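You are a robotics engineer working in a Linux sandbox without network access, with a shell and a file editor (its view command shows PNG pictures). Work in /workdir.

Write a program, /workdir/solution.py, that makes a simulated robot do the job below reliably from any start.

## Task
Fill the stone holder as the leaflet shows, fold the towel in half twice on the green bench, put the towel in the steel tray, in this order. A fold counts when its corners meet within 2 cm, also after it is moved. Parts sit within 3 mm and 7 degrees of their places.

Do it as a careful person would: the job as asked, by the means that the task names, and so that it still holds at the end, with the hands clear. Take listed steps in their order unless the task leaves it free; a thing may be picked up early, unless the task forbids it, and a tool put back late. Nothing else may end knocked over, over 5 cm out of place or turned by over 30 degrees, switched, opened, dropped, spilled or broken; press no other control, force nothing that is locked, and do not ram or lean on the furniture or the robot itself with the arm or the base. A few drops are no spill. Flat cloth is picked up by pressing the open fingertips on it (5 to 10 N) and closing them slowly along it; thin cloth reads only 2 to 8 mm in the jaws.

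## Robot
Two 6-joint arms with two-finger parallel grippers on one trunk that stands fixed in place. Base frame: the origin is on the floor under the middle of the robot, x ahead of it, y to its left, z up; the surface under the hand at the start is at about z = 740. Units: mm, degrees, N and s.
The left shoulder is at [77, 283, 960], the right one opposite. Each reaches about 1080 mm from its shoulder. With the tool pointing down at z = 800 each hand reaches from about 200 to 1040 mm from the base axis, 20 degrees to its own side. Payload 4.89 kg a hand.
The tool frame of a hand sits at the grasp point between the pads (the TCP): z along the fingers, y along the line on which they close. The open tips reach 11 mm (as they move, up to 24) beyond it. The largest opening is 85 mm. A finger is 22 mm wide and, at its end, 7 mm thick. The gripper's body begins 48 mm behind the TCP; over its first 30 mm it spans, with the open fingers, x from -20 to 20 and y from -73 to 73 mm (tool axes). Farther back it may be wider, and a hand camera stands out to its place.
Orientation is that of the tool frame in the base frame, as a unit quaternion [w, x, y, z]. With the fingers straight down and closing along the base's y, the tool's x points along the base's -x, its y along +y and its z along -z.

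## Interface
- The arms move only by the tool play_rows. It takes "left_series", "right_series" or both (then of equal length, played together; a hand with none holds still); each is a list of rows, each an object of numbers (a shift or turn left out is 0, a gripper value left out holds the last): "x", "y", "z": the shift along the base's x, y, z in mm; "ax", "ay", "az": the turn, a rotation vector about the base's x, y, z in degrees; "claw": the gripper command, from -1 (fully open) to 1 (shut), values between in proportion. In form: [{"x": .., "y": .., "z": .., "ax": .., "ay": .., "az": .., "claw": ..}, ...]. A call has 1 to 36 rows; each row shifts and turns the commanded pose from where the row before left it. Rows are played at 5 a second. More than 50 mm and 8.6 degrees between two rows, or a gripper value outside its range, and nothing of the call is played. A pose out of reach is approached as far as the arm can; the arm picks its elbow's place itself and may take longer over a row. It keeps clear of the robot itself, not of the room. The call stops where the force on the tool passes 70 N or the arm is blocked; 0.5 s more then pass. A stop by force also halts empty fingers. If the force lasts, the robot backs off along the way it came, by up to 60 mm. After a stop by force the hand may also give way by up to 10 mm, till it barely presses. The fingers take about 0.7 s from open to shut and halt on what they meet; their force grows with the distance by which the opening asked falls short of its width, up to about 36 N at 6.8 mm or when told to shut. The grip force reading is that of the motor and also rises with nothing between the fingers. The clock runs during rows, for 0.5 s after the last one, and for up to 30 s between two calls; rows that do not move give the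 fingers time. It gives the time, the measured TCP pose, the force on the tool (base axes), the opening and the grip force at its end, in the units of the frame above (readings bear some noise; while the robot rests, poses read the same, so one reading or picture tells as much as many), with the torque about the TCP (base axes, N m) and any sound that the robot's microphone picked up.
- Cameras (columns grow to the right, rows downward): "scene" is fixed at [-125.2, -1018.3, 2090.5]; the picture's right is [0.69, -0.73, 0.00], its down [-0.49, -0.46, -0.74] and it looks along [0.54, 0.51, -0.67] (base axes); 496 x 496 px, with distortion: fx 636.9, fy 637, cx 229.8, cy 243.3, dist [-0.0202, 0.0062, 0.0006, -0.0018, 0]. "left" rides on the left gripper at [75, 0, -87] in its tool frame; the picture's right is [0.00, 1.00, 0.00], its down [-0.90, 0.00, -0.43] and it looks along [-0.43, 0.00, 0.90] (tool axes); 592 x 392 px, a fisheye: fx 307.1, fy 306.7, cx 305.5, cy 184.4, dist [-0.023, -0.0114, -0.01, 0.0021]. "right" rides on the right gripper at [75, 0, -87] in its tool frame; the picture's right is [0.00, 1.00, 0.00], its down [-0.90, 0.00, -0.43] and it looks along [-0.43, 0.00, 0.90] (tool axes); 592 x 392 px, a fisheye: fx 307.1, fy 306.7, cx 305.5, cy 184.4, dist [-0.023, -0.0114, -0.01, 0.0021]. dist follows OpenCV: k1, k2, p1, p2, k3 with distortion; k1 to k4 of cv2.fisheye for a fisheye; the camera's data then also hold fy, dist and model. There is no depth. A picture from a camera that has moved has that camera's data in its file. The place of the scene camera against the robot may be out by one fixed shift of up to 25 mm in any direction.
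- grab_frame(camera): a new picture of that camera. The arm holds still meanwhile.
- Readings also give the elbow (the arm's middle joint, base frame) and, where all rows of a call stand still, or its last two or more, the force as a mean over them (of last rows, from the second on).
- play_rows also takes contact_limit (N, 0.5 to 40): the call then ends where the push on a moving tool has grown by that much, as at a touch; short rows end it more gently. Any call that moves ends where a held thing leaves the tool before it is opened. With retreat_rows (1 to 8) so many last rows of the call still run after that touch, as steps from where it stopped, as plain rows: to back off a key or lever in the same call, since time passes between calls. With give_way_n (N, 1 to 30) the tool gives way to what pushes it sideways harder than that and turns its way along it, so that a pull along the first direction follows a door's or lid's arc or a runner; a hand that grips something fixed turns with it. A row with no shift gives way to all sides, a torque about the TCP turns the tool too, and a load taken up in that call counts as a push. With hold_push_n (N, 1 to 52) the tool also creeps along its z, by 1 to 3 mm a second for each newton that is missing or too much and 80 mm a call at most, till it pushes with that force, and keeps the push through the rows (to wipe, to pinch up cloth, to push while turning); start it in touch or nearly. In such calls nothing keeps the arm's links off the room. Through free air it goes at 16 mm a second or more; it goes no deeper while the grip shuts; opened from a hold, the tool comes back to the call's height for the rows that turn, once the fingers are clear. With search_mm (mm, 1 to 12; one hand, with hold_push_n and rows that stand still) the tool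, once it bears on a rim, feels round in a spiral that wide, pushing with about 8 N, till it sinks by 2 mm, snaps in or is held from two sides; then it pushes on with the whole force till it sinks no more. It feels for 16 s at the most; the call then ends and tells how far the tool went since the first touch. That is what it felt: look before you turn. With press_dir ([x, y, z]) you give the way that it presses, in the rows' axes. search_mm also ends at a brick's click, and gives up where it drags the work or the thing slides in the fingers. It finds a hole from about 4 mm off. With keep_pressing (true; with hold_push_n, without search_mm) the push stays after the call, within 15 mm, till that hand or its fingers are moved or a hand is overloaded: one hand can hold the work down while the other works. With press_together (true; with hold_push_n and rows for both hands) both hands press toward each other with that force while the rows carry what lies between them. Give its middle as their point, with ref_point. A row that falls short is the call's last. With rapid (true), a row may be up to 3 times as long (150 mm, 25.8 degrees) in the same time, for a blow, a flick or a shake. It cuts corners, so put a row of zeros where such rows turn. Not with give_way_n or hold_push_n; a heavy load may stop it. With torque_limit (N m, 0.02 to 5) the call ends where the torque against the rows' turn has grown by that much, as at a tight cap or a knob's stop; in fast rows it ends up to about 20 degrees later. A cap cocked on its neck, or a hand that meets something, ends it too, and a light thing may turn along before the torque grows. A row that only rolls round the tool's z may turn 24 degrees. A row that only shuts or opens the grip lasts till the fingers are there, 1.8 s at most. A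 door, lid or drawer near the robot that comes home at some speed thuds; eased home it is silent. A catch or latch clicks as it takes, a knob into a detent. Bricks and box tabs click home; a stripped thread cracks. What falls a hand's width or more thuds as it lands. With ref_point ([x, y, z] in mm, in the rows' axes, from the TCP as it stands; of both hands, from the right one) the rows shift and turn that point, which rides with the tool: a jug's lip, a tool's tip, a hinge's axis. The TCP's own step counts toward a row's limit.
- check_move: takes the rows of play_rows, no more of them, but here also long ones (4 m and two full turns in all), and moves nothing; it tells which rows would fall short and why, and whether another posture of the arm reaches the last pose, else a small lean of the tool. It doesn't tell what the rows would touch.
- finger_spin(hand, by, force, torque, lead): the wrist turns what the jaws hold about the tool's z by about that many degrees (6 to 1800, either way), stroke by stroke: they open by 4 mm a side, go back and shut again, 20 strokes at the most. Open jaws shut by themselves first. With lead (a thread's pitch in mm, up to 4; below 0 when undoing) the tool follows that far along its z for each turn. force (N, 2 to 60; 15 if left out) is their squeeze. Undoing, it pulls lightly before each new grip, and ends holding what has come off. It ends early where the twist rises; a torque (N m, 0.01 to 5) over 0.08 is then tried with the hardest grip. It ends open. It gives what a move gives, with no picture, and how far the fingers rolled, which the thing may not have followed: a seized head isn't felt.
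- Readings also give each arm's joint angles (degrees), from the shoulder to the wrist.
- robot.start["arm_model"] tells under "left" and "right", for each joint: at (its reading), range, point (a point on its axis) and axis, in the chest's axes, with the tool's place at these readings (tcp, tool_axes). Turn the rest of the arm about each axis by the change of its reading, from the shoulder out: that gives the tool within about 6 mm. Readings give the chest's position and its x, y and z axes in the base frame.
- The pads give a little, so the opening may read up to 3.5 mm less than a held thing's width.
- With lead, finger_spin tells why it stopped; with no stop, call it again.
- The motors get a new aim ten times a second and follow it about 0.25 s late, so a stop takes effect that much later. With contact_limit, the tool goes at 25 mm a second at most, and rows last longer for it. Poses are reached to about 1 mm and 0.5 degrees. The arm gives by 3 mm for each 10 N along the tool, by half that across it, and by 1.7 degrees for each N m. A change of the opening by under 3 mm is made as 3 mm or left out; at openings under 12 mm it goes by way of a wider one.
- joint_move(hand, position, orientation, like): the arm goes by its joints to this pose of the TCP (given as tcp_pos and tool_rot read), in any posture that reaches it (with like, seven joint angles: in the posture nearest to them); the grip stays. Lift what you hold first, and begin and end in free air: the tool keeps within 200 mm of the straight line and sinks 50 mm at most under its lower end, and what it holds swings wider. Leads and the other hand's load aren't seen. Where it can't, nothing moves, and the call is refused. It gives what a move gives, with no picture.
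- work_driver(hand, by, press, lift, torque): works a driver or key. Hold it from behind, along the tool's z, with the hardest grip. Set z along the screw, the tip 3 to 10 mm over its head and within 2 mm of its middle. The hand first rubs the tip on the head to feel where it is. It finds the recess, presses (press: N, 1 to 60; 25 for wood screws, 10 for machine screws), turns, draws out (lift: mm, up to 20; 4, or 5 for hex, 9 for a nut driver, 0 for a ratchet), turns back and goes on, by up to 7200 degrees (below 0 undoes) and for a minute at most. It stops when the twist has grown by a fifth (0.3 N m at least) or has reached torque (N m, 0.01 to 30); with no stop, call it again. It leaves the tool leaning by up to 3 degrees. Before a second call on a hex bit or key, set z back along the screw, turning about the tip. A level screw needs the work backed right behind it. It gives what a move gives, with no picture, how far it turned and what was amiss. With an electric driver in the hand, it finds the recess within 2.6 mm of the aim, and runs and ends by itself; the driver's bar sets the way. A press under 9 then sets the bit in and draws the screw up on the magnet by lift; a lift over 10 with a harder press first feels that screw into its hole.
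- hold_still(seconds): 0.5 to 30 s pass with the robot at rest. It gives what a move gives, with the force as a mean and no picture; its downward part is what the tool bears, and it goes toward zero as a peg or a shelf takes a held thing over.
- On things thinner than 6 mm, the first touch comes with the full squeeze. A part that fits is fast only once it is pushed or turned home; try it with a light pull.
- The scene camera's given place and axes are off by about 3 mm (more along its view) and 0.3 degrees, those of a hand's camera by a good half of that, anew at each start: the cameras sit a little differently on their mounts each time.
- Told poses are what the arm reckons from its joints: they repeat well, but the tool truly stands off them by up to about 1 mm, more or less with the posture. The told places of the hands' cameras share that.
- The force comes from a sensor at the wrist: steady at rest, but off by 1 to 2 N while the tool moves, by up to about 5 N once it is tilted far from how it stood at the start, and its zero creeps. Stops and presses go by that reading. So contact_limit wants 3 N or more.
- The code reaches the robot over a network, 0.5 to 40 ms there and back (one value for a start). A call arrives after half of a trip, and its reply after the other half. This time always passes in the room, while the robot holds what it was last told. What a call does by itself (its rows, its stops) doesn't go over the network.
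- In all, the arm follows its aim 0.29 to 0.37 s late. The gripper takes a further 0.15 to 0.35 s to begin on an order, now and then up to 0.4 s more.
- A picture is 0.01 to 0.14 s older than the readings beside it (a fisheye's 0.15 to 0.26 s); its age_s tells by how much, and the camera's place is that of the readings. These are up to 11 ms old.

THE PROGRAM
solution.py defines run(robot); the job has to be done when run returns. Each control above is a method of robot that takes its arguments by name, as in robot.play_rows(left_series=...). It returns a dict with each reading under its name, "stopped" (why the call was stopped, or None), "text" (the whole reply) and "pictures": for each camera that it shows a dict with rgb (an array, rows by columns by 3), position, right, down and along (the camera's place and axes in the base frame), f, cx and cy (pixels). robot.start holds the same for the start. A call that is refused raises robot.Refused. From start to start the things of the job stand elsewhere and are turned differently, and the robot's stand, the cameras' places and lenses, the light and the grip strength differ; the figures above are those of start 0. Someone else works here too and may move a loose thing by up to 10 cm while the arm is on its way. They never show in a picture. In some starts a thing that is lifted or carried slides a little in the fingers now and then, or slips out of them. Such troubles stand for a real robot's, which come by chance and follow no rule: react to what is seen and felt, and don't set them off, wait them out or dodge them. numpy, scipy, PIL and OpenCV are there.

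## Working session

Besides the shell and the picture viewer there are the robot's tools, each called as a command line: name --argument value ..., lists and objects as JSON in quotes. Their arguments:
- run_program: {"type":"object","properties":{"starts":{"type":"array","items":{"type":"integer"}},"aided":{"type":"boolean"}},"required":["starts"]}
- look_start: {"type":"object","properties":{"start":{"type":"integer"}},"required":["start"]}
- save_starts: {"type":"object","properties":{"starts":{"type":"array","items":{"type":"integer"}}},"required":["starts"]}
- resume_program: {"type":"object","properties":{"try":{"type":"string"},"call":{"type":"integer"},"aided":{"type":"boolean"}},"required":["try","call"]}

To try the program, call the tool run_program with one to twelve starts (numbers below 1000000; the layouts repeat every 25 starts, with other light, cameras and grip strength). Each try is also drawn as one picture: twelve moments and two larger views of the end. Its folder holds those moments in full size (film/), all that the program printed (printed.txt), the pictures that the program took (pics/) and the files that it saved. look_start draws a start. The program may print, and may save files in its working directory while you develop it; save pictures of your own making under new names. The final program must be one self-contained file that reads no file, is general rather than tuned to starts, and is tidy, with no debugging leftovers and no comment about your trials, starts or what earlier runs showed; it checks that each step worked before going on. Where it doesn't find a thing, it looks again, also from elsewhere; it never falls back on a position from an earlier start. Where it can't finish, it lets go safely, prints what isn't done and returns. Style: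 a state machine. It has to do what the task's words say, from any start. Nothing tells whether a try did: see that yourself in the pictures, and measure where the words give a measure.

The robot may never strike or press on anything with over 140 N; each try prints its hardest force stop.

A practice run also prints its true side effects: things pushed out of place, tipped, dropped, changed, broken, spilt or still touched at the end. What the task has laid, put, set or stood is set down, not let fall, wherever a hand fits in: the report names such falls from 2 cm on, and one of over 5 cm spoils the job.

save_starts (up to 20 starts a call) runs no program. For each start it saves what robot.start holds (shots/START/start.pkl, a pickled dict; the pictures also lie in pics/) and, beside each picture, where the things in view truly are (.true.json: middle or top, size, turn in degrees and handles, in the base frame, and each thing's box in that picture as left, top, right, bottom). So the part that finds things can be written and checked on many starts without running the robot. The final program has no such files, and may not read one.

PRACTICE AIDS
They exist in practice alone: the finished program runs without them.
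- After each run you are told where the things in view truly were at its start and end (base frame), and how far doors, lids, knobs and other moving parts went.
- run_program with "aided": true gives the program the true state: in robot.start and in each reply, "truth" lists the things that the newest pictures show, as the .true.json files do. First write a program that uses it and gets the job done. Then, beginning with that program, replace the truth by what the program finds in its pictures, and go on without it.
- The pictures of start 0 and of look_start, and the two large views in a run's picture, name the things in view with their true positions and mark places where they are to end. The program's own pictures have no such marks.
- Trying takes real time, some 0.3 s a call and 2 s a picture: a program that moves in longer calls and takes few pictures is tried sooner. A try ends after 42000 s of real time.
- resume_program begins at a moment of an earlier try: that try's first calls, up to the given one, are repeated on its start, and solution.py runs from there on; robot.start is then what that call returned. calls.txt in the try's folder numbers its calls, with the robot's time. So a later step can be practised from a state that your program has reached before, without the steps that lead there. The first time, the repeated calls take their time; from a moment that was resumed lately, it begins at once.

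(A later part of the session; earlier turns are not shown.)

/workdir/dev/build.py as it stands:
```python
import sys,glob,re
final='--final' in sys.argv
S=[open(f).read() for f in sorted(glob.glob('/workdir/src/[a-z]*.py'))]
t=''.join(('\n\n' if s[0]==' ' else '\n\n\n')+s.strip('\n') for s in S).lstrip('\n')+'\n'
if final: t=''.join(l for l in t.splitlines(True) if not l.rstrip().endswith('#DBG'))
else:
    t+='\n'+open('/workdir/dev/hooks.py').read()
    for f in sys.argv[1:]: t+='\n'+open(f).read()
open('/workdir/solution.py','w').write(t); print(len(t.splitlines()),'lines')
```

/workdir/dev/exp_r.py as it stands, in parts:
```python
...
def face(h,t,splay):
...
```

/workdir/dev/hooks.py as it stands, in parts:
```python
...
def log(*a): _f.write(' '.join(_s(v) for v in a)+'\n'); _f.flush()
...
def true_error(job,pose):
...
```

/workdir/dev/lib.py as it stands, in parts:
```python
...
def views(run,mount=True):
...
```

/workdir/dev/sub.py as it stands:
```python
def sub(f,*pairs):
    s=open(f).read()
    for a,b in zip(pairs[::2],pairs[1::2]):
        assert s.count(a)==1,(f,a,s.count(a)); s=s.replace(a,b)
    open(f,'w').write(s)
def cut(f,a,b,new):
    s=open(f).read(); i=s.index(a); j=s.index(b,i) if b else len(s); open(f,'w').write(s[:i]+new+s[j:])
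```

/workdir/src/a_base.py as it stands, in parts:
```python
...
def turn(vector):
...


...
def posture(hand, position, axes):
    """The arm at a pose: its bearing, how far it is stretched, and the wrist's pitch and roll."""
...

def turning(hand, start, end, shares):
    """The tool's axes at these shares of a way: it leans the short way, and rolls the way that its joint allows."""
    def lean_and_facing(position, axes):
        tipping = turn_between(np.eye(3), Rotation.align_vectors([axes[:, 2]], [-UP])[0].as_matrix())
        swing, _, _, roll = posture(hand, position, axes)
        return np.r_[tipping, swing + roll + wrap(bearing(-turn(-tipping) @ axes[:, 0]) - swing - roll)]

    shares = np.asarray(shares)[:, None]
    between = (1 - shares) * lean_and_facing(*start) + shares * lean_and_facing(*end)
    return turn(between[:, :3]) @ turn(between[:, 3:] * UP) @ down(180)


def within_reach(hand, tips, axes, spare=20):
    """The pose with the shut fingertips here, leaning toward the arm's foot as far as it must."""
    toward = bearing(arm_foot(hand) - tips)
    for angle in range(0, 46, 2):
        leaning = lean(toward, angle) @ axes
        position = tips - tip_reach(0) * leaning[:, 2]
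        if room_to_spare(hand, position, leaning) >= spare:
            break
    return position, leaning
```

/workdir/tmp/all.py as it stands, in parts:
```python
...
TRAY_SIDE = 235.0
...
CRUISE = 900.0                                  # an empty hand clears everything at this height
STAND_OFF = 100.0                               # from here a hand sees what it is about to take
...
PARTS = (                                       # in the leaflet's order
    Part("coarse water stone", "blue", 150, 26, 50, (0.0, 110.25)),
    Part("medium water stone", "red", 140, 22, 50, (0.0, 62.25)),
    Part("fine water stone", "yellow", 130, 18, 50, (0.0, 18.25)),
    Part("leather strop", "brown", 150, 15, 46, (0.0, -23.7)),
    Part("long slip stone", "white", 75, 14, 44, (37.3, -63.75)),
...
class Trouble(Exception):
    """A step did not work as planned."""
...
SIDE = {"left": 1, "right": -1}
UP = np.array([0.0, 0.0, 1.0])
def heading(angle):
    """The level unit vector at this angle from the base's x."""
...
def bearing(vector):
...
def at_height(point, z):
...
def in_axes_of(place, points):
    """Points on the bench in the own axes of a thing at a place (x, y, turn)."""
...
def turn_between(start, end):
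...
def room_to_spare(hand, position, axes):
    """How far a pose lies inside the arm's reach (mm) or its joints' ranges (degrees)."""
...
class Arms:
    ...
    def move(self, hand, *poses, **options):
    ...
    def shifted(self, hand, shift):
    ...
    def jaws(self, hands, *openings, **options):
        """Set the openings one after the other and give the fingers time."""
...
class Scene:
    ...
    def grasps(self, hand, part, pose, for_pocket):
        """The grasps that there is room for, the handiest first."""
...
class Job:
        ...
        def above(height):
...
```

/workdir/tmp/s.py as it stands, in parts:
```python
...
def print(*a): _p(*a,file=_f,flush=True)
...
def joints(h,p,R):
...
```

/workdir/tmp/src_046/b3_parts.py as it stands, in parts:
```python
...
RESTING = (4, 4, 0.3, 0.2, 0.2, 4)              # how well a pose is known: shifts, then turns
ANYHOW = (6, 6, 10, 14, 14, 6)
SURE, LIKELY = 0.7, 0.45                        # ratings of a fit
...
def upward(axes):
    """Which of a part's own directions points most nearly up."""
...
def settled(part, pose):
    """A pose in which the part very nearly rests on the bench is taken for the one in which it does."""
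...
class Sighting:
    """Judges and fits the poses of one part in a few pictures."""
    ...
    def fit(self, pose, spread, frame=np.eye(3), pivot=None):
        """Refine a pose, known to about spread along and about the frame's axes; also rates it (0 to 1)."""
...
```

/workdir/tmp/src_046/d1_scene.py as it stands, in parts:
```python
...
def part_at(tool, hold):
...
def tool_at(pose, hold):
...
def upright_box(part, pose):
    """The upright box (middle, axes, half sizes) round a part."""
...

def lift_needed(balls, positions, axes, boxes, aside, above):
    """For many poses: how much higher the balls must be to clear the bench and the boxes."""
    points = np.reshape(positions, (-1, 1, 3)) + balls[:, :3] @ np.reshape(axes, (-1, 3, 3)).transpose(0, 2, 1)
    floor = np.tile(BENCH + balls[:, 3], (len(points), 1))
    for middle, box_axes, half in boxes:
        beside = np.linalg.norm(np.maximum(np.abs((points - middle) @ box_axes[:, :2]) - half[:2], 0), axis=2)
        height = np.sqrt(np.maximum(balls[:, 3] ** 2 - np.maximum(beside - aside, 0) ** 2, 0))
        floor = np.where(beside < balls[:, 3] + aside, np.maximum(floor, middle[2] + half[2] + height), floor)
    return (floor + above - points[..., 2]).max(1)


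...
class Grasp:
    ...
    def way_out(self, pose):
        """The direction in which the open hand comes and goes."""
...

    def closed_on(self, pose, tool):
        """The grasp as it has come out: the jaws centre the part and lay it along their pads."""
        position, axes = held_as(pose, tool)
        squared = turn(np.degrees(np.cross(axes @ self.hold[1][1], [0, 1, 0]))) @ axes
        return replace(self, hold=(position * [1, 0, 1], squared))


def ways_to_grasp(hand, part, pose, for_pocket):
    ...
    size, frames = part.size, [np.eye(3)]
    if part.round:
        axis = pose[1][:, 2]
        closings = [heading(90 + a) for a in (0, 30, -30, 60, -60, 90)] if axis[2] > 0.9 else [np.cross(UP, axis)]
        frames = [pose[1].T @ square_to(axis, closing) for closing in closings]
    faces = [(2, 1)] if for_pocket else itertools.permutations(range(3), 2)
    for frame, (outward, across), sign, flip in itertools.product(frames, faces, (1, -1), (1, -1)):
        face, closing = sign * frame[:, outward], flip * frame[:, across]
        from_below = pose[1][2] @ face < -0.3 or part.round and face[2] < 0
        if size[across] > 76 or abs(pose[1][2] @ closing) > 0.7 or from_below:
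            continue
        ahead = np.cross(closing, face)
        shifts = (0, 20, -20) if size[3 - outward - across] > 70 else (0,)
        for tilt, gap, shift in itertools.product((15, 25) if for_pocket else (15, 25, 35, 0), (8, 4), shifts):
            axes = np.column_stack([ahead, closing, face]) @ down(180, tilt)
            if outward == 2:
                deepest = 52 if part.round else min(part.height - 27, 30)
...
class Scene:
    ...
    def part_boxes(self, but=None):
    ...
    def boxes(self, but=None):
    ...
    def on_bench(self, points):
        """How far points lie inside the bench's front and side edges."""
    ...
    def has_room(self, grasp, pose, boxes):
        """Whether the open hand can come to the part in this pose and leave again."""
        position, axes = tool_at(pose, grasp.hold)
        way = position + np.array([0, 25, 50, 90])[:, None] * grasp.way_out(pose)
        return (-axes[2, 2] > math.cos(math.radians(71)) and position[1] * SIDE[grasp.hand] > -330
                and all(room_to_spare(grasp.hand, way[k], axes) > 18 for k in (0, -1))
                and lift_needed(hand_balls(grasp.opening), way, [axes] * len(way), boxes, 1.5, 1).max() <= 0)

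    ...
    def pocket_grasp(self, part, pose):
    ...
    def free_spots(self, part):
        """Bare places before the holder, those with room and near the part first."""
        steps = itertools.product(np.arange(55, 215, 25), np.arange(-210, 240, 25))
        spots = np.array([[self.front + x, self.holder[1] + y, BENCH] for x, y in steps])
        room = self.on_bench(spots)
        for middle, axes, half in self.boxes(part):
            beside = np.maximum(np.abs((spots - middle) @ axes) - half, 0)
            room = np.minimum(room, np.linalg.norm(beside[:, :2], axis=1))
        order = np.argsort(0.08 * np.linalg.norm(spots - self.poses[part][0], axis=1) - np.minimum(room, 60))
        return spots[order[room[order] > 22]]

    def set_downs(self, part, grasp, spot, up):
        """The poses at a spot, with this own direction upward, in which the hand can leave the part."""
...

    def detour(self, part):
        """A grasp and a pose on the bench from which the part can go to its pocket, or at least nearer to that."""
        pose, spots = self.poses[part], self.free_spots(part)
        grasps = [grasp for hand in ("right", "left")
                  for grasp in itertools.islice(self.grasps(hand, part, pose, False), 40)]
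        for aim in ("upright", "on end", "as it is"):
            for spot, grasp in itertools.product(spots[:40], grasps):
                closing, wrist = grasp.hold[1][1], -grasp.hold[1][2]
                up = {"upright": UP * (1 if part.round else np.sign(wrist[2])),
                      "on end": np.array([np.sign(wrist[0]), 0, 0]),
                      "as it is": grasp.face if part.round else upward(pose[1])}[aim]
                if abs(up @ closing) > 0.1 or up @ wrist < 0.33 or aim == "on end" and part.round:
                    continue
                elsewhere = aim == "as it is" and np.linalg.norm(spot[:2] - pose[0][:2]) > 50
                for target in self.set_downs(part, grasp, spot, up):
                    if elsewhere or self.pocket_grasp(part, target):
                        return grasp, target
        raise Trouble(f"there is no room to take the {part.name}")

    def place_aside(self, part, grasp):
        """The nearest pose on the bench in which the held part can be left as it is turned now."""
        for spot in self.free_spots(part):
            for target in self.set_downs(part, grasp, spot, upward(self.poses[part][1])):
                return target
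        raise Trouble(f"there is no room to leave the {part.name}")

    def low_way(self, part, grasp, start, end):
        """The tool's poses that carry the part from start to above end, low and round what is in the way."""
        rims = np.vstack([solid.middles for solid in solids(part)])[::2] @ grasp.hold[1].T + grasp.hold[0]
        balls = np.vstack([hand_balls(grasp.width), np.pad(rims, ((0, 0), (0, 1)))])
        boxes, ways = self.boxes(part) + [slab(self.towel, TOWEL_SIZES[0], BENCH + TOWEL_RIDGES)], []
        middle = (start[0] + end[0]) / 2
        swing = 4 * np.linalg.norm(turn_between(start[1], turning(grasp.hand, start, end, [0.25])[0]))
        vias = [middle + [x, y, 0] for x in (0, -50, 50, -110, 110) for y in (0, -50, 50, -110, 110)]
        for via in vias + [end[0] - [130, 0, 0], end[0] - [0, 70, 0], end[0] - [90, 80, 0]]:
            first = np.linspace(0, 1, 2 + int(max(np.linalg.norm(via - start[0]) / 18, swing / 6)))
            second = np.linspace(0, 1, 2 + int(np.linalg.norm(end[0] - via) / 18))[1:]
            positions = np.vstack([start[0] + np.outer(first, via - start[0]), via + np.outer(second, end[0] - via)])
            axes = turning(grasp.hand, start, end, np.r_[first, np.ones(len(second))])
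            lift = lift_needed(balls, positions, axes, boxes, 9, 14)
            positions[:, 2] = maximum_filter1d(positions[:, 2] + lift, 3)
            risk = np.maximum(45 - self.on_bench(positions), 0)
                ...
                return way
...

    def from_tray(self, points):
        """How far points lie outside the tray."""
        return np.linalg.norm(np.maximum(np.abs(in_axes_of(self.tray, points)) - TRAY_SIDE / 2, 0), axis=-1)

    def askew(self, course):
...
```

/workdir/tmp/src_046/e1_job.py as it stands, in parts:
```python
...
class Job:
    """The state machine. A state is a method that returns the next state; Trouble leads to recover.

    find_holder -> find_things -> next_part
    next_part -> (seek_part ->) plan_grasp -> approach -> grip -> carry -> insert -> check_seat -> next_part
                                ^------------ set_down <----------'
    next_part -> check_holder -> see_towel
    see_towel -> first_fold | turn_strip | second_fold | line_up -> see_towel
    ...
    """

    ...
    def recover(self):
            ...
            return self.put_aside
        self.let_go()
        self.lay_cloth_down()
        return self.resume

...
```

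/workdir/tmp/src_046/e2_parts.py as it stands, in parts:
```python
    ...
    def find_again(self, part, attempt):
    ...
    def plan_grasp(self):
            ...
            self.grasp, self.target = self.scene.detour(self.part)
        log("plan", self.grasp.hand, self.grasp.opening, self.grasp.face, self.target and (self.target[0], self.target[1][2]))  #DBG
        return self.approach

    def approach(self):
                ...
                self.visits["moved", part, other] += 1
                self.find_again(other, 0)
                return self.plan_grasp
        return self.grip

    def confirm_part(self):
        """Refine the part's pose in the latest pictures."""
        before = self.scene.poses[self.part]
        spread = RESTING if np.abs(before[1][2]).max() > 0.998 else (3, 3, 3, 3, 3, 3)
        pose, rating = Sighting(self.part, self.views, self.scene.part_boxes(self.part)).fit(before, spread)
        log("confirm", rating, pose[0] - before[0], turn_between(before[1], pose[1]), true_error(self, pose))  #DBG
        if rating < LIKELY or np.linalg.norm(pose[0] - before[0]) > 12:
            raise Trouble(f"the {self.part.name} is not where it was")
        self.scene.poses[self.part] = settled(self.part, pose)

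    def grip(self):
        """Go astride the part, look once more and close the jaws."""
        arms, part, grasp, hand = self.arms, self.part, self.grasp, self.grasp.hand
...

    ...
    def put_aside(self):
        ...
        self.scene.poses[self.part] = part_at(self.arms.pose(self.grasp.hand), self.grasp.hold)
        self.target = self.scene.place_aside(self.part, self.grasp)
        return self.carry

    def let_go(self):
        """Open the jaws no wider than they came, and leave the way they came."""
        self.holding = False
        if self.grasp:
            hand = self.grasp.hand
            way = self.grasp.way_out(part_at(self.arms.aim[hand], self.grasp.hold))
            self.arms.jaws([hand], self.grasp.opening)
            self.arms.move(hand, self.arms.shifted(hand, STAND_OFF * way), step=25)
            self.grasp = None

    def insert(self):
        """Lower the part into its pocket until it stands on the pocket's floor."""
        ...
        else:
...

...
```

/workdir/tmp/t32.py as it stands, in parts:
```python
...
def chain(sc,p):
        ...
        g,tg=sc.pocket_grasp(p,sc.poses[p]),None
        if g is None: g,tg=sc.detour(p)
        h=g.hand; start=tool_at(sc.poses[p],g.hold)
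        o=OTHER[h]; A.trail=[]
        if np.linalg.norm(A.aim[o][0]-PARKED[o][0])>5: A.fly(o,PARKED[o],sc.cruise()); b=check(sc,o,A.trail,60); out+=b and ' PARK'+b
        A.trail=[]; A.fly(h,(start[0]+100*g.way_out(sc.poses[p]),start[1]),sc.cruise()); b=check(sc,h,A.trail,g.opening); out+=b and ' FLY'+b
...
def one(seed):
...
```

```bash
cd /workdir; export OMP_NUM_THREADS=1; grep orange tmp/t32.txt | cut -c1-60 | tr '\n' ';'; cat > tmp/t33.py <<'E'
exec(open('/workdir/tmp/t32.py').read().split("if __name__=='__main__':\n    from multi")[0])
def chain(sc,p):
    pose=sc.poses[p]; print(p.colour,'at',pose[0],'x',pose[1][:,0],'z',pose[1][:,2],'holder',sc.holder,'front',sc.front)
    print(' near',[(q.colour,sc.poses[q][0].round(0),round(bearing(sc.poses[q][1][:,0]))) for q in PARTS if q!=p and np.linalg.norm(sc.poses[q][0]-pose[0])<150])
    for h in SIDE:
        G=list(sc.grasps(h,p,pose,False)); print(' ',h,len(G),[(g.face.round(1),(-g.hold[1][2]).round(2)) for g in G[:4]])
    return ''
for s in map(int,sys.argv[1:]): one(s)
E
python3 tmp/t33.py 13 15 18 20 30 121 149
```

```text
7 orange  l^31 r^82 0;13 orange  r^29 r^14 r^14 r^14 r^14 STUCK 54;15 orange  r^29 r^14 r^14 r^14 r^14 STUCK 54;18 orange  r^29 r^14 r^14 r^14 r^14 STUCK 54;29 orange  r^40 r^82 0;39 orange  r^42 r^82 0;45 orange  r^32 r^82 0;20 orange  l^29 r^14 r^14 r^14 r^14 STUCK 62;52 orange  r^43 r^82 0;55 orange  r^44 r^82 0;66 orange  l^31 r^82 0;71 orange  r^32 r^82 0;72 orange  r^31 r^82 0;80 orange  l^31 r^82 0;86 orange  l^31 r^82 0;93 orange  r^33 r^82 0;99 orange  r^34 r^82 0;136 orange  l^31 r^82 0;143 orange  l^30 r^82 0;orange at [ 833.41 -110.8   757.  ] x [-0.23  0.97  0.  ] z [0.97 0.23 0.  ] holder [ 895. -362.    0.] front 578.0
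 near []
  left 48 [(array([-0.,  1., -0.]), array([ 0.  ,  0.97, -0.26])), (array([-0.,  1., -0.]), array([ 0.  ,  0.91, -0.42])), (array([-0.,  1., -0.]), array([ 0.  ,  0.82, -0.57])), (array([-0.,  1., -0.]), array([ 0.  ,  0.97, -0.26]))]
  right 72 [(array([-0.,  1., -0.]), array([ 0.  ,  0.97, -0.26])), (array([-0.,  1., -0.]), array([ 0.  ,  0.91, -0.42])), (array([-0.,  1., -0.]), array([-0.,  1., -0.])), (array([-0.,  1., -0.]), array([ 0.  ,  0.82, -0.57]))]
orange at [840.1   73.13 757.  ] x [-0.49  0.87  0.  ] z [0.87 0.49 0.  ] holder [ 895. -362.    0.] front 578.0
 near []
  left 96 [(array([ 0.,  1., -0.]), array([ 0.  ,  0.97, -0.26])), (array([ 0.,  1., -0.]), array([ 0.  ,  0.91, -0.42])), (array([ 0.,  1., -0.]), array([ 0.,  1., -0.])), (array([ 0.,  1., -0.]), array([ 0.  ,  0.82, -0.57]))]
  right 54 [(array([ 0.,  1., -0.]), array([ 0.  ,  0.97, -0.26])), (array([ 0.,  1., -0.]), array([ 0.  ,  0.91, -0.42])), (array([ 0.,  1., -0.]), array([ 0.  ,  0.82, -0.57])), (array([ 0.,  1., -0.]), array([ 0.  ,  0.97, -0.26]))]
orange at [855.91 -99.09 757.  ] x [-0.39  0.92  0.  ] z [0.92 0.39 0.  ] holder [ 895. -362.    0.] front 578.0
 near []
  left 30 [(array([ 0.,  1., -0.]), array([ 0.  ,  0.91, -0.42])), (array([ 0.,  1., -0.]), array([ 0.  ,  0.82, -0.57])), (array([ 0.,  1., -0.]), array([ 0.  ,  0.91, -0.42])), (array([ 0.,  1., -0.]), array([ 0.  ,  0.91, -0.42]))]
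  right 72 [(array([ 0.,  1., -0.]), array([ 0.  ,  0.97, -0.26])), (array([ 0.,  1., -0.]), array([ 0.  ,  0.91, -0.42])), (array([ 0.,  1., -0.]), array([ 0.,  1., -0.])), (array([ 0.,  1., -0.]), array([ 0.  ,  0.82, -0.57]))]
orange at [825.48  83.28 757.  ] x [0.9  0.44 0.  ] z [ 0.44 -0.9   0.  ] holder [ 895. -312.    0.] front 578.0
 near []
  left 102 [(array([ 0.,  1., -0.]), array([ 0.  ,  0.97, -0.26])), (array([ 0.,  1., -0.]), array([ 0.  ,  0.91, -0.42])), (array([ 0.,  1., -0.]), array([-0.  ,  0.97,  0.26])), (array([ 0.,  1., -0.]), array([ 0.,  1., -0.]))]
  right 0 []
blue at [ 775.09 -133.29  753.  ] x [1.   0.01 0.  ] z [ 0.01 -1.    0.  ] holder [ 945. -212.    0.] front 628.0
 near [('red', array([757., -87., 765.]), 180), ('brown', array([ 827., -266.,  763.]), 95)]
  left 0 []
  right 0 []
yellow at [ 708.37 -301.58  749.  ] x [ 1.   -0.01  0.  ] z [-0.01 -1.    0.  ] holder [ 895. -262.    0.] front 578.0
 near [('brown', array([ 689., -340.,  763.]), -4), ('white', array([ 689., -420.,  762.]), 15)]
  left 0 []
  right 0 []
yellow at [ 772.53 -492.29  749.  ] x [0.87 0.5  0.  ] z [ 0.5  -0.87  0.  ] holder [ 945. -312.    0.] front 628.0
 near [('brown', array([ 771., -436.,  763.]), 38)]
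  left 0 []
  right 0 []
```

```bash
cd /workdir; export OMP_NUM_THREADS=1; python3 - <<'E'
exec(open('dev/sub.py').read())
f='src/d1_scene.py'
sub(f,'''def lift_needed(balls,''','''def beside(points, box):
    """How far points lie outside an upright box, seen from above."""
    middle, axes, half = box
    return np.linalg.norm(np.maximum(np.abs((points - middle) @ axes[:, :2]) - half[:2], 0), axis=-1)


def lift_needed(balls,''',
'''    for middle, box_axes, half in boxes:
        beside = np.linalg.norm(np.maximum(np.abs((points - middle) @ box_axes[:, :2]) - half[:2], 0), axis=2)
        height = np.sqrt(np.maximum(balls[:, 3] ** 2 - np.maximum(beside - aside, 0) ** 2, 0))
        floor = np.where(beside < balls[:, 3] + aside, np.maximum(floor, middle[2] + half[2] + height), floor)
''','''    for box in boxes:
        top, gap = box[0][2] + box[2][2], beside(points, box) - aside
        height = np.sqrt(np.maximum(balls[:, 3] ** 2 - np.maximum(gap, 0) ** 2, 0))
        floor = np.where(gap < balls[:, 3], np.maximum(floor, top + height), floor)
''',
'''        room = self.on_bench(spots)
        for middle, axes, half in self.boxes(part):
            beside = np.maximum(np.abs((spots - middle) @ axes) - half, 0)
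            room = np.minimum(room, np.linalg.norm(beside[:, :2], axis=1))
''','''        room = np.min([self.on_bench(spots)] + [beside(spots, box) for box in self.boxes(part)], axis=0)
''',
'''    def closed_on(self, pose, tool):''','''    def can_stand(self, up):
        """Whether the part can be left with this own direction upward."""
        return abs(up @ self.hold[1][1]) < 0.1 and up @ -self.hold[1][2] > 0.33

    def raisings(self, part):
        """The part's own directions that this grasp can turn upward: to stand it upright, or on its end."""
        ups = [UP] if part.round else [UP, -UP, heading(0), heading(180)]
        return [up for up in ups if self.can_stand(up)]

    def closed_on(self, pose, tool):''')
cut(f,'    def detour(self, part):','    def low_way(','''    def detour(self, part):
        """A grasp and a pose on the bench from which the part can go to its pocket, or can be raised for that."""
        pose, spots = self.poses[part], self.free_spots(part)[:40]
        grasps = [grasp for hand in ("right", "left")
                  for grasp in itertools.islice(self.grasps(hand, part, pose, False), 40)]
        for upright, spot, grasp in itertools.product((True, False), spots, grasps):
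            for up in grasp.raisings(part):
                for target in self.set_downs(part, grasp, spot, up) if bool(up[2]) == upright else ():
                    if self.pocket_grasp(part, target):
                        return grasp, target
        for spot, grasp in itertools.product(spots, grasps):
            up = grasp.face if part.round else upward(pose[1])
            if grasp.can_stand(up) and np.linalg.norm(spot[:2] - pose[0][:2]) > 50:
                for target in self.set_downs(part, grasp, spot, up):
                    if any(later.raisings(part) for later in self.grasps("right", part, target, False)):
                        return grasp, target
        return None, None

    def place_aside(self, part, grasp, shun=None):
        """The nearest pose on the bench, well away from a part to shun, in which this part can be left as it is."""
        for spot in self.free_spots(part):
            if shun is None or beside(spot, upright_box(shun, self.poses[shun])) > 80:
                for target in self.set_downs(part, grasp, spot, upward(self.poses[part][1])):
                    return target
        raise Trouble(f"there is no room to leave the {part.name}")

''')
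sub(f,'''        return np.linalg.norm(np.maximum(np.abs(in_axes_of(self.tray, points)) - TRAY_SIDE / 2, 0), axis=-1)
''','''        return np.linalg.norm(np.maximum(np.abs(in_axes_of(self.tray, points)) - TRAY_SIDE / 2, 0), axis=-1)
''')
f='src/e2_parts.py'
sub(f,'''        log("plan", self.grasp.hand, self.grasp.opening, self.grasp.face, self.target and (self.target[0], self.target[1][2]))  #DBG
        return self.approach
''','''        log("plan", self.grasp and (self.grasp.hand, self.grasp.opening, self.grasp.face), self.target and (self.target[0], self.target[1][2]))  #DBG
        return self.approach if self.grasp else self.make_room

    def make_room(self):
        """The fingers do not fit round the part: set the nearest neighbour that can be taken aside."""
        scene, hemmed_in = self.scene, self.part
        gaps = {other: beside(scene.poses[hemmed_in][0], upright_box(other, pose))
                for other, pose in scene.poses.items() if other not in (hemmed_in, *self.seated)}
        for other in sorted(gaps, key=gaps.get):
            grasp = scene.pocket_grasp(other, scene.poses[other])
            if grasp and gaps[other] < 100:
                self.part, self.grasp, self.target = other, grasp, scene.place_aside(other, grasp, hemmed_in)
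                return self.approach
        raise Trouble(f"there is no room to take the {hemmed_in.name}")
''',
'''                self.find_again(other, 0)
                return self.plan_grasp
''','''                self.find_again(other, 0)
                return self.next_part
''',
'''            self.let_go()
            return self.plan_grasp
''','''            self.let_go()
            return self.next_part
''',
'''        self.let_go()
        return self.plan_grasp
''','''        self.let_go()
        return self.next_part
''')
cut(f,'    def confirm_part(self):','    def grip(self):','''    def confirm_part(self):
        """Refine the part's pose in the latest pictures; the last one alone must show that it has not been moved."""
        part, before, others = self.part, self.scene.poses[self.part], self.scene.part_boxes(self.part)
        spread = RESTING if np.abs(before[1][2]).max() > 0.998 else (3, 3, 3, 3, 3, 3)
        pose, rating = Sighting(part, self.views, others).fit(before, spread)
        last, _ = Sighting(part, self.views[-1:], others).fit(pose, LENGTHWISE, upright_box(part, pose)[1])
        log("confirm", rating, pose[0] - before[0], turn_between(before[1], pose[1]), "last", last[0] - pose[0], true_error(self, pose))  #DBG
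        if rating < LIKELY or np.linalg.norm(pose[0] - before[0]) > 12 or np.linalg.norm(last[0] - pose[0]) > 8:
            raise Trouble(f"the {part.name} is not where it was")
        self.scene.poses[part] = settled(part, pose)

''')
cut(f,'    def let_go(self):','    def insert(self):','''    def let_go(self):
        """Open the jaws no wider than they came, and leave the way they came."""
        arms, grasp = self.arms, self.grasp
        self.holding, self.grasp = False, None
        if grasp:
            way = grasp.way_out(part_at(arms.aim[grasp.hand], grasp.hold))
            arms.jaws([grasp.hand], grasp.opening)
            arms.move(grasp.hand, arms.shifted(grasp.hand, STAND_OFF * way), step=25)

''')
sub('src/b3_parts.py','''ANYHOW = (6''','''LENGTHWISE = (25, 4, 0.3, 0.2, 0.2, 4)
ANYHOW = (6''')
sub('src/e1_job.py','''    next_part -> (seek_part ->) plan_grasp -> approach -> grip -> carry -> insert -> check_seat -> next_part
                                ^------------ set_down <----------'
''','''    next_part -> seek_part -> next_part
    next_part -> plan_grasp -> (make_room ->) approach -> grip -> carry
    carry -> insert -> check_seat -> next_part
    carry -> set_down -> next_part
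''')
sub('tmp/t32.py','''        if g is None: g,tg=sc.detour(p)
''','''        if g is None: g,tg=sc.detour(p)
        if g is None:
            J=Job.__new__(Job); J.scene,J.part,J.seated=sc,p,list(PARTS[:PARTS.index(p)]); J.make_room(); sc.low_way(J.part,J.grasp,tool_at(sc.poses[J.part],J.grasp.hold),tool_at(J.target,J.grasp.hold)); sc.poses[J.part]=J.target; out+=' ROOM:'+J.part.colour; continue
''')
E
time timeout 570 python3 tmp/t32.py 0 500 2>&1 | grep -v missing | tail -3; wc -l tmp/t32.txt; grep -E "FLY|CARRY|PARK|STUCK|TROUBLE|ROOM" tmp/t32.txt; awk '{print $NF}' tmp/t32.txt | sort -n | tail -3; awk '{print NF-3}' tmp/t32.txt | sort -n | uniq -c
```

```text
495 tmp/t32.txt
30 blue  ROOM:brown ROOM:brown ROOM:brown ROOM:brown ROOM:brown STUCK 1
61 brown  r^19 FLY reach2 r^42 0
121 yellow  ROOM:brown r^20 r^42 0
144 yellow  r^63 FLY reach2 r^72 0
149 yellow  ROOM:brown r^17 r^42 0
158 brown  r^21 FLY reach2 r^42 0
164 green  r^35 FLY reach3 r^42 0
188 brown  r^22 FLY reach2 r^42 0
203 yellow  r^20 FLY reach2 r^42 0
213 red  r^62 FLY reach2 r^42 0
221 brown  r^47 FLY reach0 jump r^42 0
283 red  ROOM:yellow r^19 r^42 0
288 yellow  ROOM:brown r^42 r^60 0
290 yellow  r^20 FLY reach2 r^42 0
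300 blue  ROOM:red r^20 r^42 0
303 brown  r^22 FLY reach2 r^42 0
328 yellow  r^17 FLY reach2 r^42 0
383 yellow  ROOM:brown r^42 r^42 0
391 red  r^21 FLY reach1 r^72 0
404 orange  TROUBLE there is no room to take the honing oil flask 0
407 red  ROOM:brown r^47 r^42 0
415 brown  r^21 FLY reach2 r^42 0
422 yellow  r^46 FLY reach-1 jump r^42 0
454 brown  r^28 FLY reach-0 jump r^42 0
474 yellow  ROOM:brown r^17 r^42 0
485 orange  TROUBLE there is no room to take the honing oil flask 0
497 red  ROOM:yellow r^20 r^42 0
1
1
1
     28 1
    423 2
     26 3
     12 4
      3 5
      1 6
      2 11
real	0m58.841s
user	1m56.106s
sys	0m0.297s
```

```bash
cd /workdir; export OMP_NUM_THREADS=1; python3 - <<'E'
exec(open('dev/sub.py').read())
cut('src/a_base.py','def turning(','def within_reach','''def turning(hand, start, end, shares):
    """The tool's axes at these shares of a way: it leans the short way while the wrist's last joint rolls evenly."""
    tipping = Rotation.align_vectors([end[1][:, 2]], [start[1][:, 2]])[0].as_rotvec(degrees=True)
    rolls, way = [posture(hand, *pose)[3] for pose in (start, end)], []
    for share in shares:
        axes = turn(share * tipping) @ start[1]
        roll = posture(hand, start[0] + share * (end[0] - start[0]), axes)[3]
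        way.append(axes @ turn((roll - np.interp(share, [0, 1], rolls)) * UP))
    return np.array(way)


''')
sub('src/e2_parts.py','''            grasp = scene.pocket_grasp(other, scene.poses[other])
''','''            grasp = next(scene.grasps("right", other, scene.poses[other], False), None)
''')
E
python3 tmp/t31.py | tail -7;  time timeout 570 python3 tmp/t32.py 0 1000 2>&1 | grep -v missing | tail -3; wc -l tmp/t32.txt; grep -E "FLY|CARRY|PARK|STUCK|TROUBLE" tmp/t32.txt; grep -c ROOM tmp/t32.txt; python3 tmp/t33.py 404 485 | cut -c1-200
```

```text
[ 702.98 -192.3   945.  ] [ 0.45  0.78 -0.42] [-10.47  32.14 115.43 183.21  31.34 130.01] 89.97164115906457
[ 695.37 -166.73  945.  ] [ 0.61  0.63 -0.49] [ -3.79  30.48 118.9  198.21  48.4   86.1 ] 149.58815033311305
[ 687.77 -141.17  945.  ] [ 0.73  0.43 -0.54] [  5.02  29.39 120.   204.22  68.46  42.19] 137.5562893599024
[ 680.17 -115.6   945.  ] [ 0.81  0.22 -0.55] [ 14.94  30.14 117.95 204.69  89.95  -1.72] 136.61695565125478
[672.56 -90.03 945.  ] [ 0.84 -0.01 -0.54] [ 24.45  32.94 112.77 200.66 111.1  -45.63] 144.68086163829446
[664.96 -64.46 945.  ] [ 0.84 -0.24 -0.49] [ 32.34  37.22 105.16 192.02 130.5  -89.55] 161.95003061344892
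[657.35 -38.89 945.  ] [ 0.78 -0.45 -0.42] [  38.18   41.84   96.24  176.64  147.28 -133.46] 83.08191466277964
989 tmp/t32.txt
61 brown  r^19 FLY reach2 r^42 0
144 yellow  r^63 FLY reach2 r^72 0
158 brown  r^20 FLY reach2 r^42 0
164 green  r^35 FLY reach3 r^42 0
188 brown  r^22 FLY reach2 r^42 0
203 yellow  r^41 FLY reach2 r^42 0
213 red  r^61 FLY reach2 r^42 0
221 brown  r^47 FLY reach0 jump r^42 0
290 yellow  r^19 FLY reach2 r^42 0
300 blue  TROUBLE there is no room to leave the medium water stone 0
303 brown  r^22 FLY reach2 r^42 0
328 yellow  r^17 FLY reach2 r^42 0
391 red  r^21 FLY reach1 r^72 0
404 orange  TROUBLE there is no room to take the honing oil flask 0
415 brown  r^21 FLY reach2 r^42 0
422 yellow  r^45 FLY reach-1 jump r^42 0
454 brown  r^28 FLY reach-0 jump r^42 0
485 orange  TROUBLE there is no room to take the honing oil flask 0
523 yellow  TROUBLE there is no room to take the fine water stone 0
569 yellow  r^19 FLY reach2 r^72 0
588 red  ROOM:brown r^20 FLY reach1 r^42 0
660 brown  r^22 FLY reach2 r^42 0
688 blue  r^58 r^18 FLY reach2 r^42 0
715 brown  r^20 FLY reach2 r^42 0
775 orange  TROUBLE there is no room to take the honing oil flask 0
783 orange  TROUBLE there is no room to take the honing oil flask 0
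794 orange  TROUBLE there is no room to take the honing oil flask 0
905 green  r^17 FLY reach3 r^42 0
913 red  ROOM:brown r^20 FLY reach1 r^42 0
961 red  r^52 FLY reach2 r^42 0
969 yellow  r^57 FLY reach2 r^72 0
983 brown  r^19 FLY reach2 r^42 0
19
orange at [843.18 -17.11 757.  ] x [-0.73  0.69  0.  ] z [0.69 0.73 0.  ] holder [ 895. -362.    0.] front 578.0
 near []
  left 0 []
  right 0 []
orange at [844.9  102.44 757.  ] x [-0.65  0.76  0.  ] z [0.76 0.65 0.  ] holder [ 895. -262.    0.] front 578.0
 near []
  left 0 []
  right 0 []
real	2m43.487s
user	5m23.735s
sys	0m0.590s
```

```bash
cd /workdir; export OMP_NUM_THREADS=1; python3 - <<'E'
exec(open('dev/sub.py').read())
sub('src/d1_scene.py','part.round and face[2] < 0','part.round and face[2] < -0.3')
E
cat > tmp/t34.py <<'E'
exec(open('/workdir/tmp/t32.py').read().split("if __name__=='__main__':\n    from multi")[0])
_c=check
def check(sc,h,trail,opening,but=None):
    b=_c(sc,h,trail,opening,but)
    if b:
        m=[room_to_spare(h,*t) for t in trail]; k=int(np.argmin(m))
        for i in sorted({0,max(k-2,0),k,min(k+2,len(m)-1),len(m)-1}): print(i,trail[i][0].round(),trail[i][1][:,2],joints(h,*trail[i]).round(),round(m[i]))
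    return b
for s in map(int,sys.argv[1:]): print(one(s))
E
python3 tmp/t34.py 61 221 164; python3 tmp/t33.py 300 523 | cut -c1-200
```

```text
0 [ 764. -494.  902.] [-0.45  0.78 -0.42] [-27.  72.  18.  29.  60.  15.] 10
1 [ 764. -494.  945.] [-0.45  0.78 -0.42] [-27.  74.   7.  20.  60.  15.] 2
3 [ 743. -489.  945.] [-0.28  0.84 -0.46] [-30.  54.  46.  45.  53.  28.] 65
16 [ 605. -456.  859.] [ 0.78  0.45 -0.42] [-43.  37. 140. 210.  30. 126.] 97
(61, 'brown', ' r^19 FLY reach2 r^42', 0)
0 [ 789. -419.  902.] [-0.45  0.78 -0.42] [-22.  73.  16.  30.  56.  18.] 8
1 [ 789. -419.  945.] [-0.45  0.78 -0.42] [-22.  77.   2.  20.  56.  18.] 0
3 [ 768. -414.  945.] [-0.28  0.84 -0.46] [-24.  54.  47.  48.  49.  33.] 68
16 [ 630. -381.  859.] [ 0.78  0.45 -0.42] [-31.  41. 137. 224.  38. 143.] 64
(221, 'brown', ' r^47 FLY reach0 jump r^42', 0)
0 [ 789. -443.  838.] [-0.45  0.78 -0.42] [-23.  77.  18.  35.  57.  18.] 10
2 [ 789. -443.  900.] [-0.45  0.78 -0.42] [-23.  76.   9.  26.  57.  18.] 3
4 [ 782. -433.  900.] [-0.41  0.74 -0.54] [-22.  63.  33.  45.  58.  11.] 33
20 [ 729. -349.  890.] [ 0.22  0.13 -0.97] [ -9.  27. 100. 139.  81. -38.] 268
(164, 'green', ' r^35 FLY reach3 r^42', 0)
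blue at [ 759.66 -183.84  753.  ] x [1.   0.05 0.  ] z [ 0.05 -1.    0.  ] holder [ 945. -262.    0.] front 628.0
 near [('red', array([ 739., -237.,  765.]), 2), ('yellow', array([ 717., -300.,  765.]), 2)]
  left 0 []
  right 0 []
yellow at [ 885.1  -328.27  749.  ] x [1.   0.01 0.  ] z [ 0.01 -1.    0.  ] holder [ 895. -162.    0.] front 578.0
 near []
  left 0 []
  right 0 []
```

```bash
cd /workdir; export OMP_NUM_THREADS=1; (python3 tmp/t13.py 0 & python3 tmp/t13.py 1; wait) | grep -v missing | sort -n | sed 's/ [0-9]*$//' > tmp/before.txt; python3 - <<'E'
exec(open('dev/sub.py').read())
sub('src/d1_scene.py','''        return (-axes[2, 2] > math.cos(math.radians(71)) and position[1] * SIDE[grasp.hand] > -330
                and all(room_to_spare(grasp.hand, way[k], axes) > 18 for k in (0, -1))
''','''        aloft = at_height(way[-1], max(CRUISE, pose[0][2] + 130))
        return (-axes[2, 2] > math.cos(math.radians(71)) and position[1] * SIDE[grasp.hand] > -330
                and all(room_to_spare(grasp.hand, place, axes) > 18 for place in (position, way[-1], aloft))
''','''        raise Trouble(f"there is no room to leave the {part.name}")
''','''        return None
''')
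sub('src/e2_parts.py','''        for other in sorted(gaps, key=gaps.get):
            grasp = next(scene.grasps("right", other, scene.poses[other], False), None)
            if grasp and gaps[other] < 100:
                self.part, self.grasp, self.target = other, grasp, scene.place_aside(other, grasp, hemmed_in)
                return self.approach
''','''        for other in sorted((other for other in gaps if gaps[other] < 100), key=gaps.get):
            for grasp in itertools.islice(scene.grasps("right", other, scene.poses[other], False), 20):
                target = scene.place_aside(other, grasp, hemmed_in)
                if target:
                    self.part, self.grasp, self.target = other, grasp, target
                    return self.approach
''','''        self.target = self.scene.place_aside(self.part, self.grasp)
        return self.carry
''','''        self.target = self.scene.place_aside(self.part, self.grasp)
        if self.target is None:
            raise Trouble(f"there is no room to leave the {self.part.name}")
        return self.carry
''')
E
(python3 tmp/t13.py 0 & python3 tmp/t13.py 1; wait) | grep -v missing | sort -n | sed 's/ [0-9]*$//' > tmp/after.txt; diff tmp/before.txt tmp/after.txt; head -3 tmp/after.txt;  time timeout 500 python3 tmp/t32.py 0 1000 2>&1 | grep -v missing | tail -3; wc -l tmp/t32.txt; grep -E "FLY|CARRY|PARK|STUCK|TROUBLE" tmp/t32.txt; grep -c ROOM tmp/t32.txt;  awk '{print $NF}' tmp/t32.txt | sort -n | tail -3
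```

```text
23c23
< 22 r11^42 |r13^42 |r13^42 |r18^42 |r15^42 |r13^42 |r47^42 |r52^77 |l43^29 r23^82 
---
> 22 r11^42 |r13^42 |r13^42 |r18^42 |r15^42 |r13^42 |r47^42 |r32^29 r27^77 |l43^29 r23^82 
0 r13^42 |r13^42 |r15^42 |r15^42 |r19^42 |r15^42 |l31^29 r18^42 |l37^29 r27^77 |r26^30 r20^82 
1 r13^42 |r15^42 |r17^43 |r18^59 |r18^43 |r14^42 |l45^36 r17^42 |r43^77 |l35^29 r23^82 
2 r14^42 |r15^42 |r21^42 |r13^42 |r16^42 |r14^42 |l33^51 r18^42 |l43^29 r19^77 |r49^82 
989 tmp/t32.txt
523 yellow  TROUBLE there is no room to take the fine water stone 0
20
1
4
16
real	2m53.468s
user	5m43.369s
sys	0m0.694s
```

```bash
cd /workdir; grep -H SETBACK runs/0{33,37,45,46}_*/log.txt | cut -c6-120 | grep -v "out of the arm"; grep -n "STATE insert brown" -A16 runs/046_start421/log.txt | cut -c1-200 | head -50
```

```text
033_start160/log.txt:SETBACK the long slip stone met the pocket's rim
033_start160/log.txt:SETBACK the rubbing stone slipped or met something
033_start160/log.txt:SETBACK the honing oil flask slipped or met something
033_start9/log.txt:SETBACK the medium water stone met the pocket's rim
033_start9/log.txt:SETBACK the medium water stone met the pocket's rim
033_start9/log.txt:SETBACK the fine water stone slipped or met something
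033_start9/log.txt:SETBACK the fine water stone slipped or met something
033_start9/log.txt:SETBACK the leather strop met the pocket's rim
033_start9/log.txt:SETBACK the leather strop met the pocket's rim
037_start266/log.txt:SETBACK the leather strop slipped or met something
037_start266/log.txt:SETBACK the towel does not lie as it should
037_start266/log.txt:SETBACK the towel does not lie as it should
037_start266/log.txt:SETBACK the towel does not lie as it should
037_start269/log.txt:SETBACK the fingers met something beside the coarse water stone
037_start272/log.txt:SETBACK the long slip stone is not where it was
046_start406/log.txt:SETBACK the coarse water stone slipped or met something
046_start406/log.txt:SETBACK the coarse water stone is not where it was
046_start406/log.txt:SETBACK the coarse water stone slipped or met something
046_start413/log.txt:SETBACK the honing oil flask slipped or met something
046_start418/log.txt:SETBACK the rubbing stone slipped or met something
046_start421/log.txt:SETBACK the leather strop did not go into its pocket
046_start421/log.txt:SETBACK the honing oil flask slipped or met something
218:STATE insert brown
219-play right:[[887.8 -286.9 840.7] 14.8 [-0.7 -0.3 -0.2]] 1    234.4
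220-play right:[[888.2 -286.5 833.7] 14.8 [0.2 -0.2 0.6]] 1    235.3
221-play right:[[888.2 -286.9 832.2] 14.8 [0.3 -0.2 0.6]] 1    237.2
222-play right:[[888.1 -286.9 832.2] 14.8 [0 -0.5 0.5]] 1    239.1
223-play right:[[888.2 -287.1 833.4] 14.8 [0 -0.1 -0.1]] 1    241
224-play right:[[888.1 -286.9 833.2] 14.8 [-0.5 0.1 0.6]] 1    242.9
225-play right:[[888 -286.8 821.7] 14.8 [-0.4 -0.7 0.6]] 8 contact_limit:3   245.2
226-play right:[[884.9 -286.8 821.1] 14.8 [-0.4 1.1 0.8]] 23 contact_limit:3 stopped in row 11 (right hand): the force on the tool changed by as much as was asked; the  247.9
227-lead 1.52 0 0
228-play right:[[890.7 -286.8 817.2] 14.8 [-4.8 1.8 6.1]] 6 contact_limit:8   249.8
229-play right:[[890.2 -286.8 815] 14.8 [-1.9 0.6 0.7]] 10 contact_limit:7 stopped in row 5 (right hand): the force on the tool changed by as much as was asked; the   251.2
230-insert 4.5 [0.1 0.05 0.04]
231-SETBACK the leather strop did not go into its pocket
232-STATE recover brown
233-STATE put_aside brown
234-VIEW 33 right put_aside brown
--
261:STATE insert brown
262-play right:[[887.1 -286.5 839.2] 14.8 [0.2 -0.6 -0.3]] 1    283.1
263-play right:[[887 -287.6 831.8] 14.8 [0.5 0.1 0.1]] 1    284.1
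264-play right:[[888 -288.1 831] 14.8 [0.1 -0.2 0.3]] 1    286.1
265-play right:[[888.1 -288 831.6] 14.8 [-0.7 -0.2 0.4]] 1    288
266-play right:[[887.9 -288.1 831.1] 14.8 [0 -0.3 0.1]] 1    289.9
267-play right:[[887.9 -288 831.7] 14.8 [-0.1 -0.2 0.3]] 1    291.8
268-play right:[[887.3 -287.8 824.6] 14.8 [-0.1 1.6 0.8]] 8 contact_limit:3 stopped in row 7 (right hand): the force on the tool changed by as much as was asked; the   293.8
269-play right:[[887.6 -285.8 831.9] 14.8 [0.1 -0.3 -0.1]] 1    294.7
270-play right:[[887.8 -286.1 831.8] 14.8 [-0.3 -0.6 0.5]] 1    296.6
271-play right:[[888.4 -285.2 831.3] 14.8 [-0.5 -0.4 -0.6]] 1    298.5
272-play right:[[887.7 -285.9 831.5] 14.8 [-0.1 -0.8 0.6]] 1    300.4
273-play right:[[888 -285.7 831.6] 14.8 [-1 -0.6 -0.7]] 1    302.3
274-play right:[[887.9 -285.7 820.4] 14.8 [-0.3 0 0.4]] 8 contact_limit:3   304.6
275-play right:[[882.9 -285.9 819.9] 14.8 [0.8 -0.3 -0.1]] 23 contact_limit:3 stopped in row 18 (right hand): the force on the tool changed by as much as was asked; the  308.8
276-lead -0.24 1 0.6
277-play right:[[889.3 -286 812.6] 14.8 [-0.7 0.2 0.3]] 6 contact_limit:8   310.7
```

```bash
cd /workdir; export OMP_NUM_THREADS=1
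python3 dev/build.py && timeout 500 python3 dev/mock.py 6 2>&1 | tail -5
```

```text
1956 lines
grip: the jaws did not close on the coarse water stone's sides
grip: the jaws did not close on the coarse water stone's sides
grip: the jaws did not close on the coarse water stone's sides
Not done: the coarse water stone into the holder, the medium water stone into the holder, the fine water stone into the holder, the leather strop into the holder, the long slip stone into the holder, the short slip stone into the holder, the rubbing stone into the holder, the polishing bar into the holder, the honing oil flask into the holder, the towel's first fold, the towel's second fold, the towel into the tray
mock ok t=133
```

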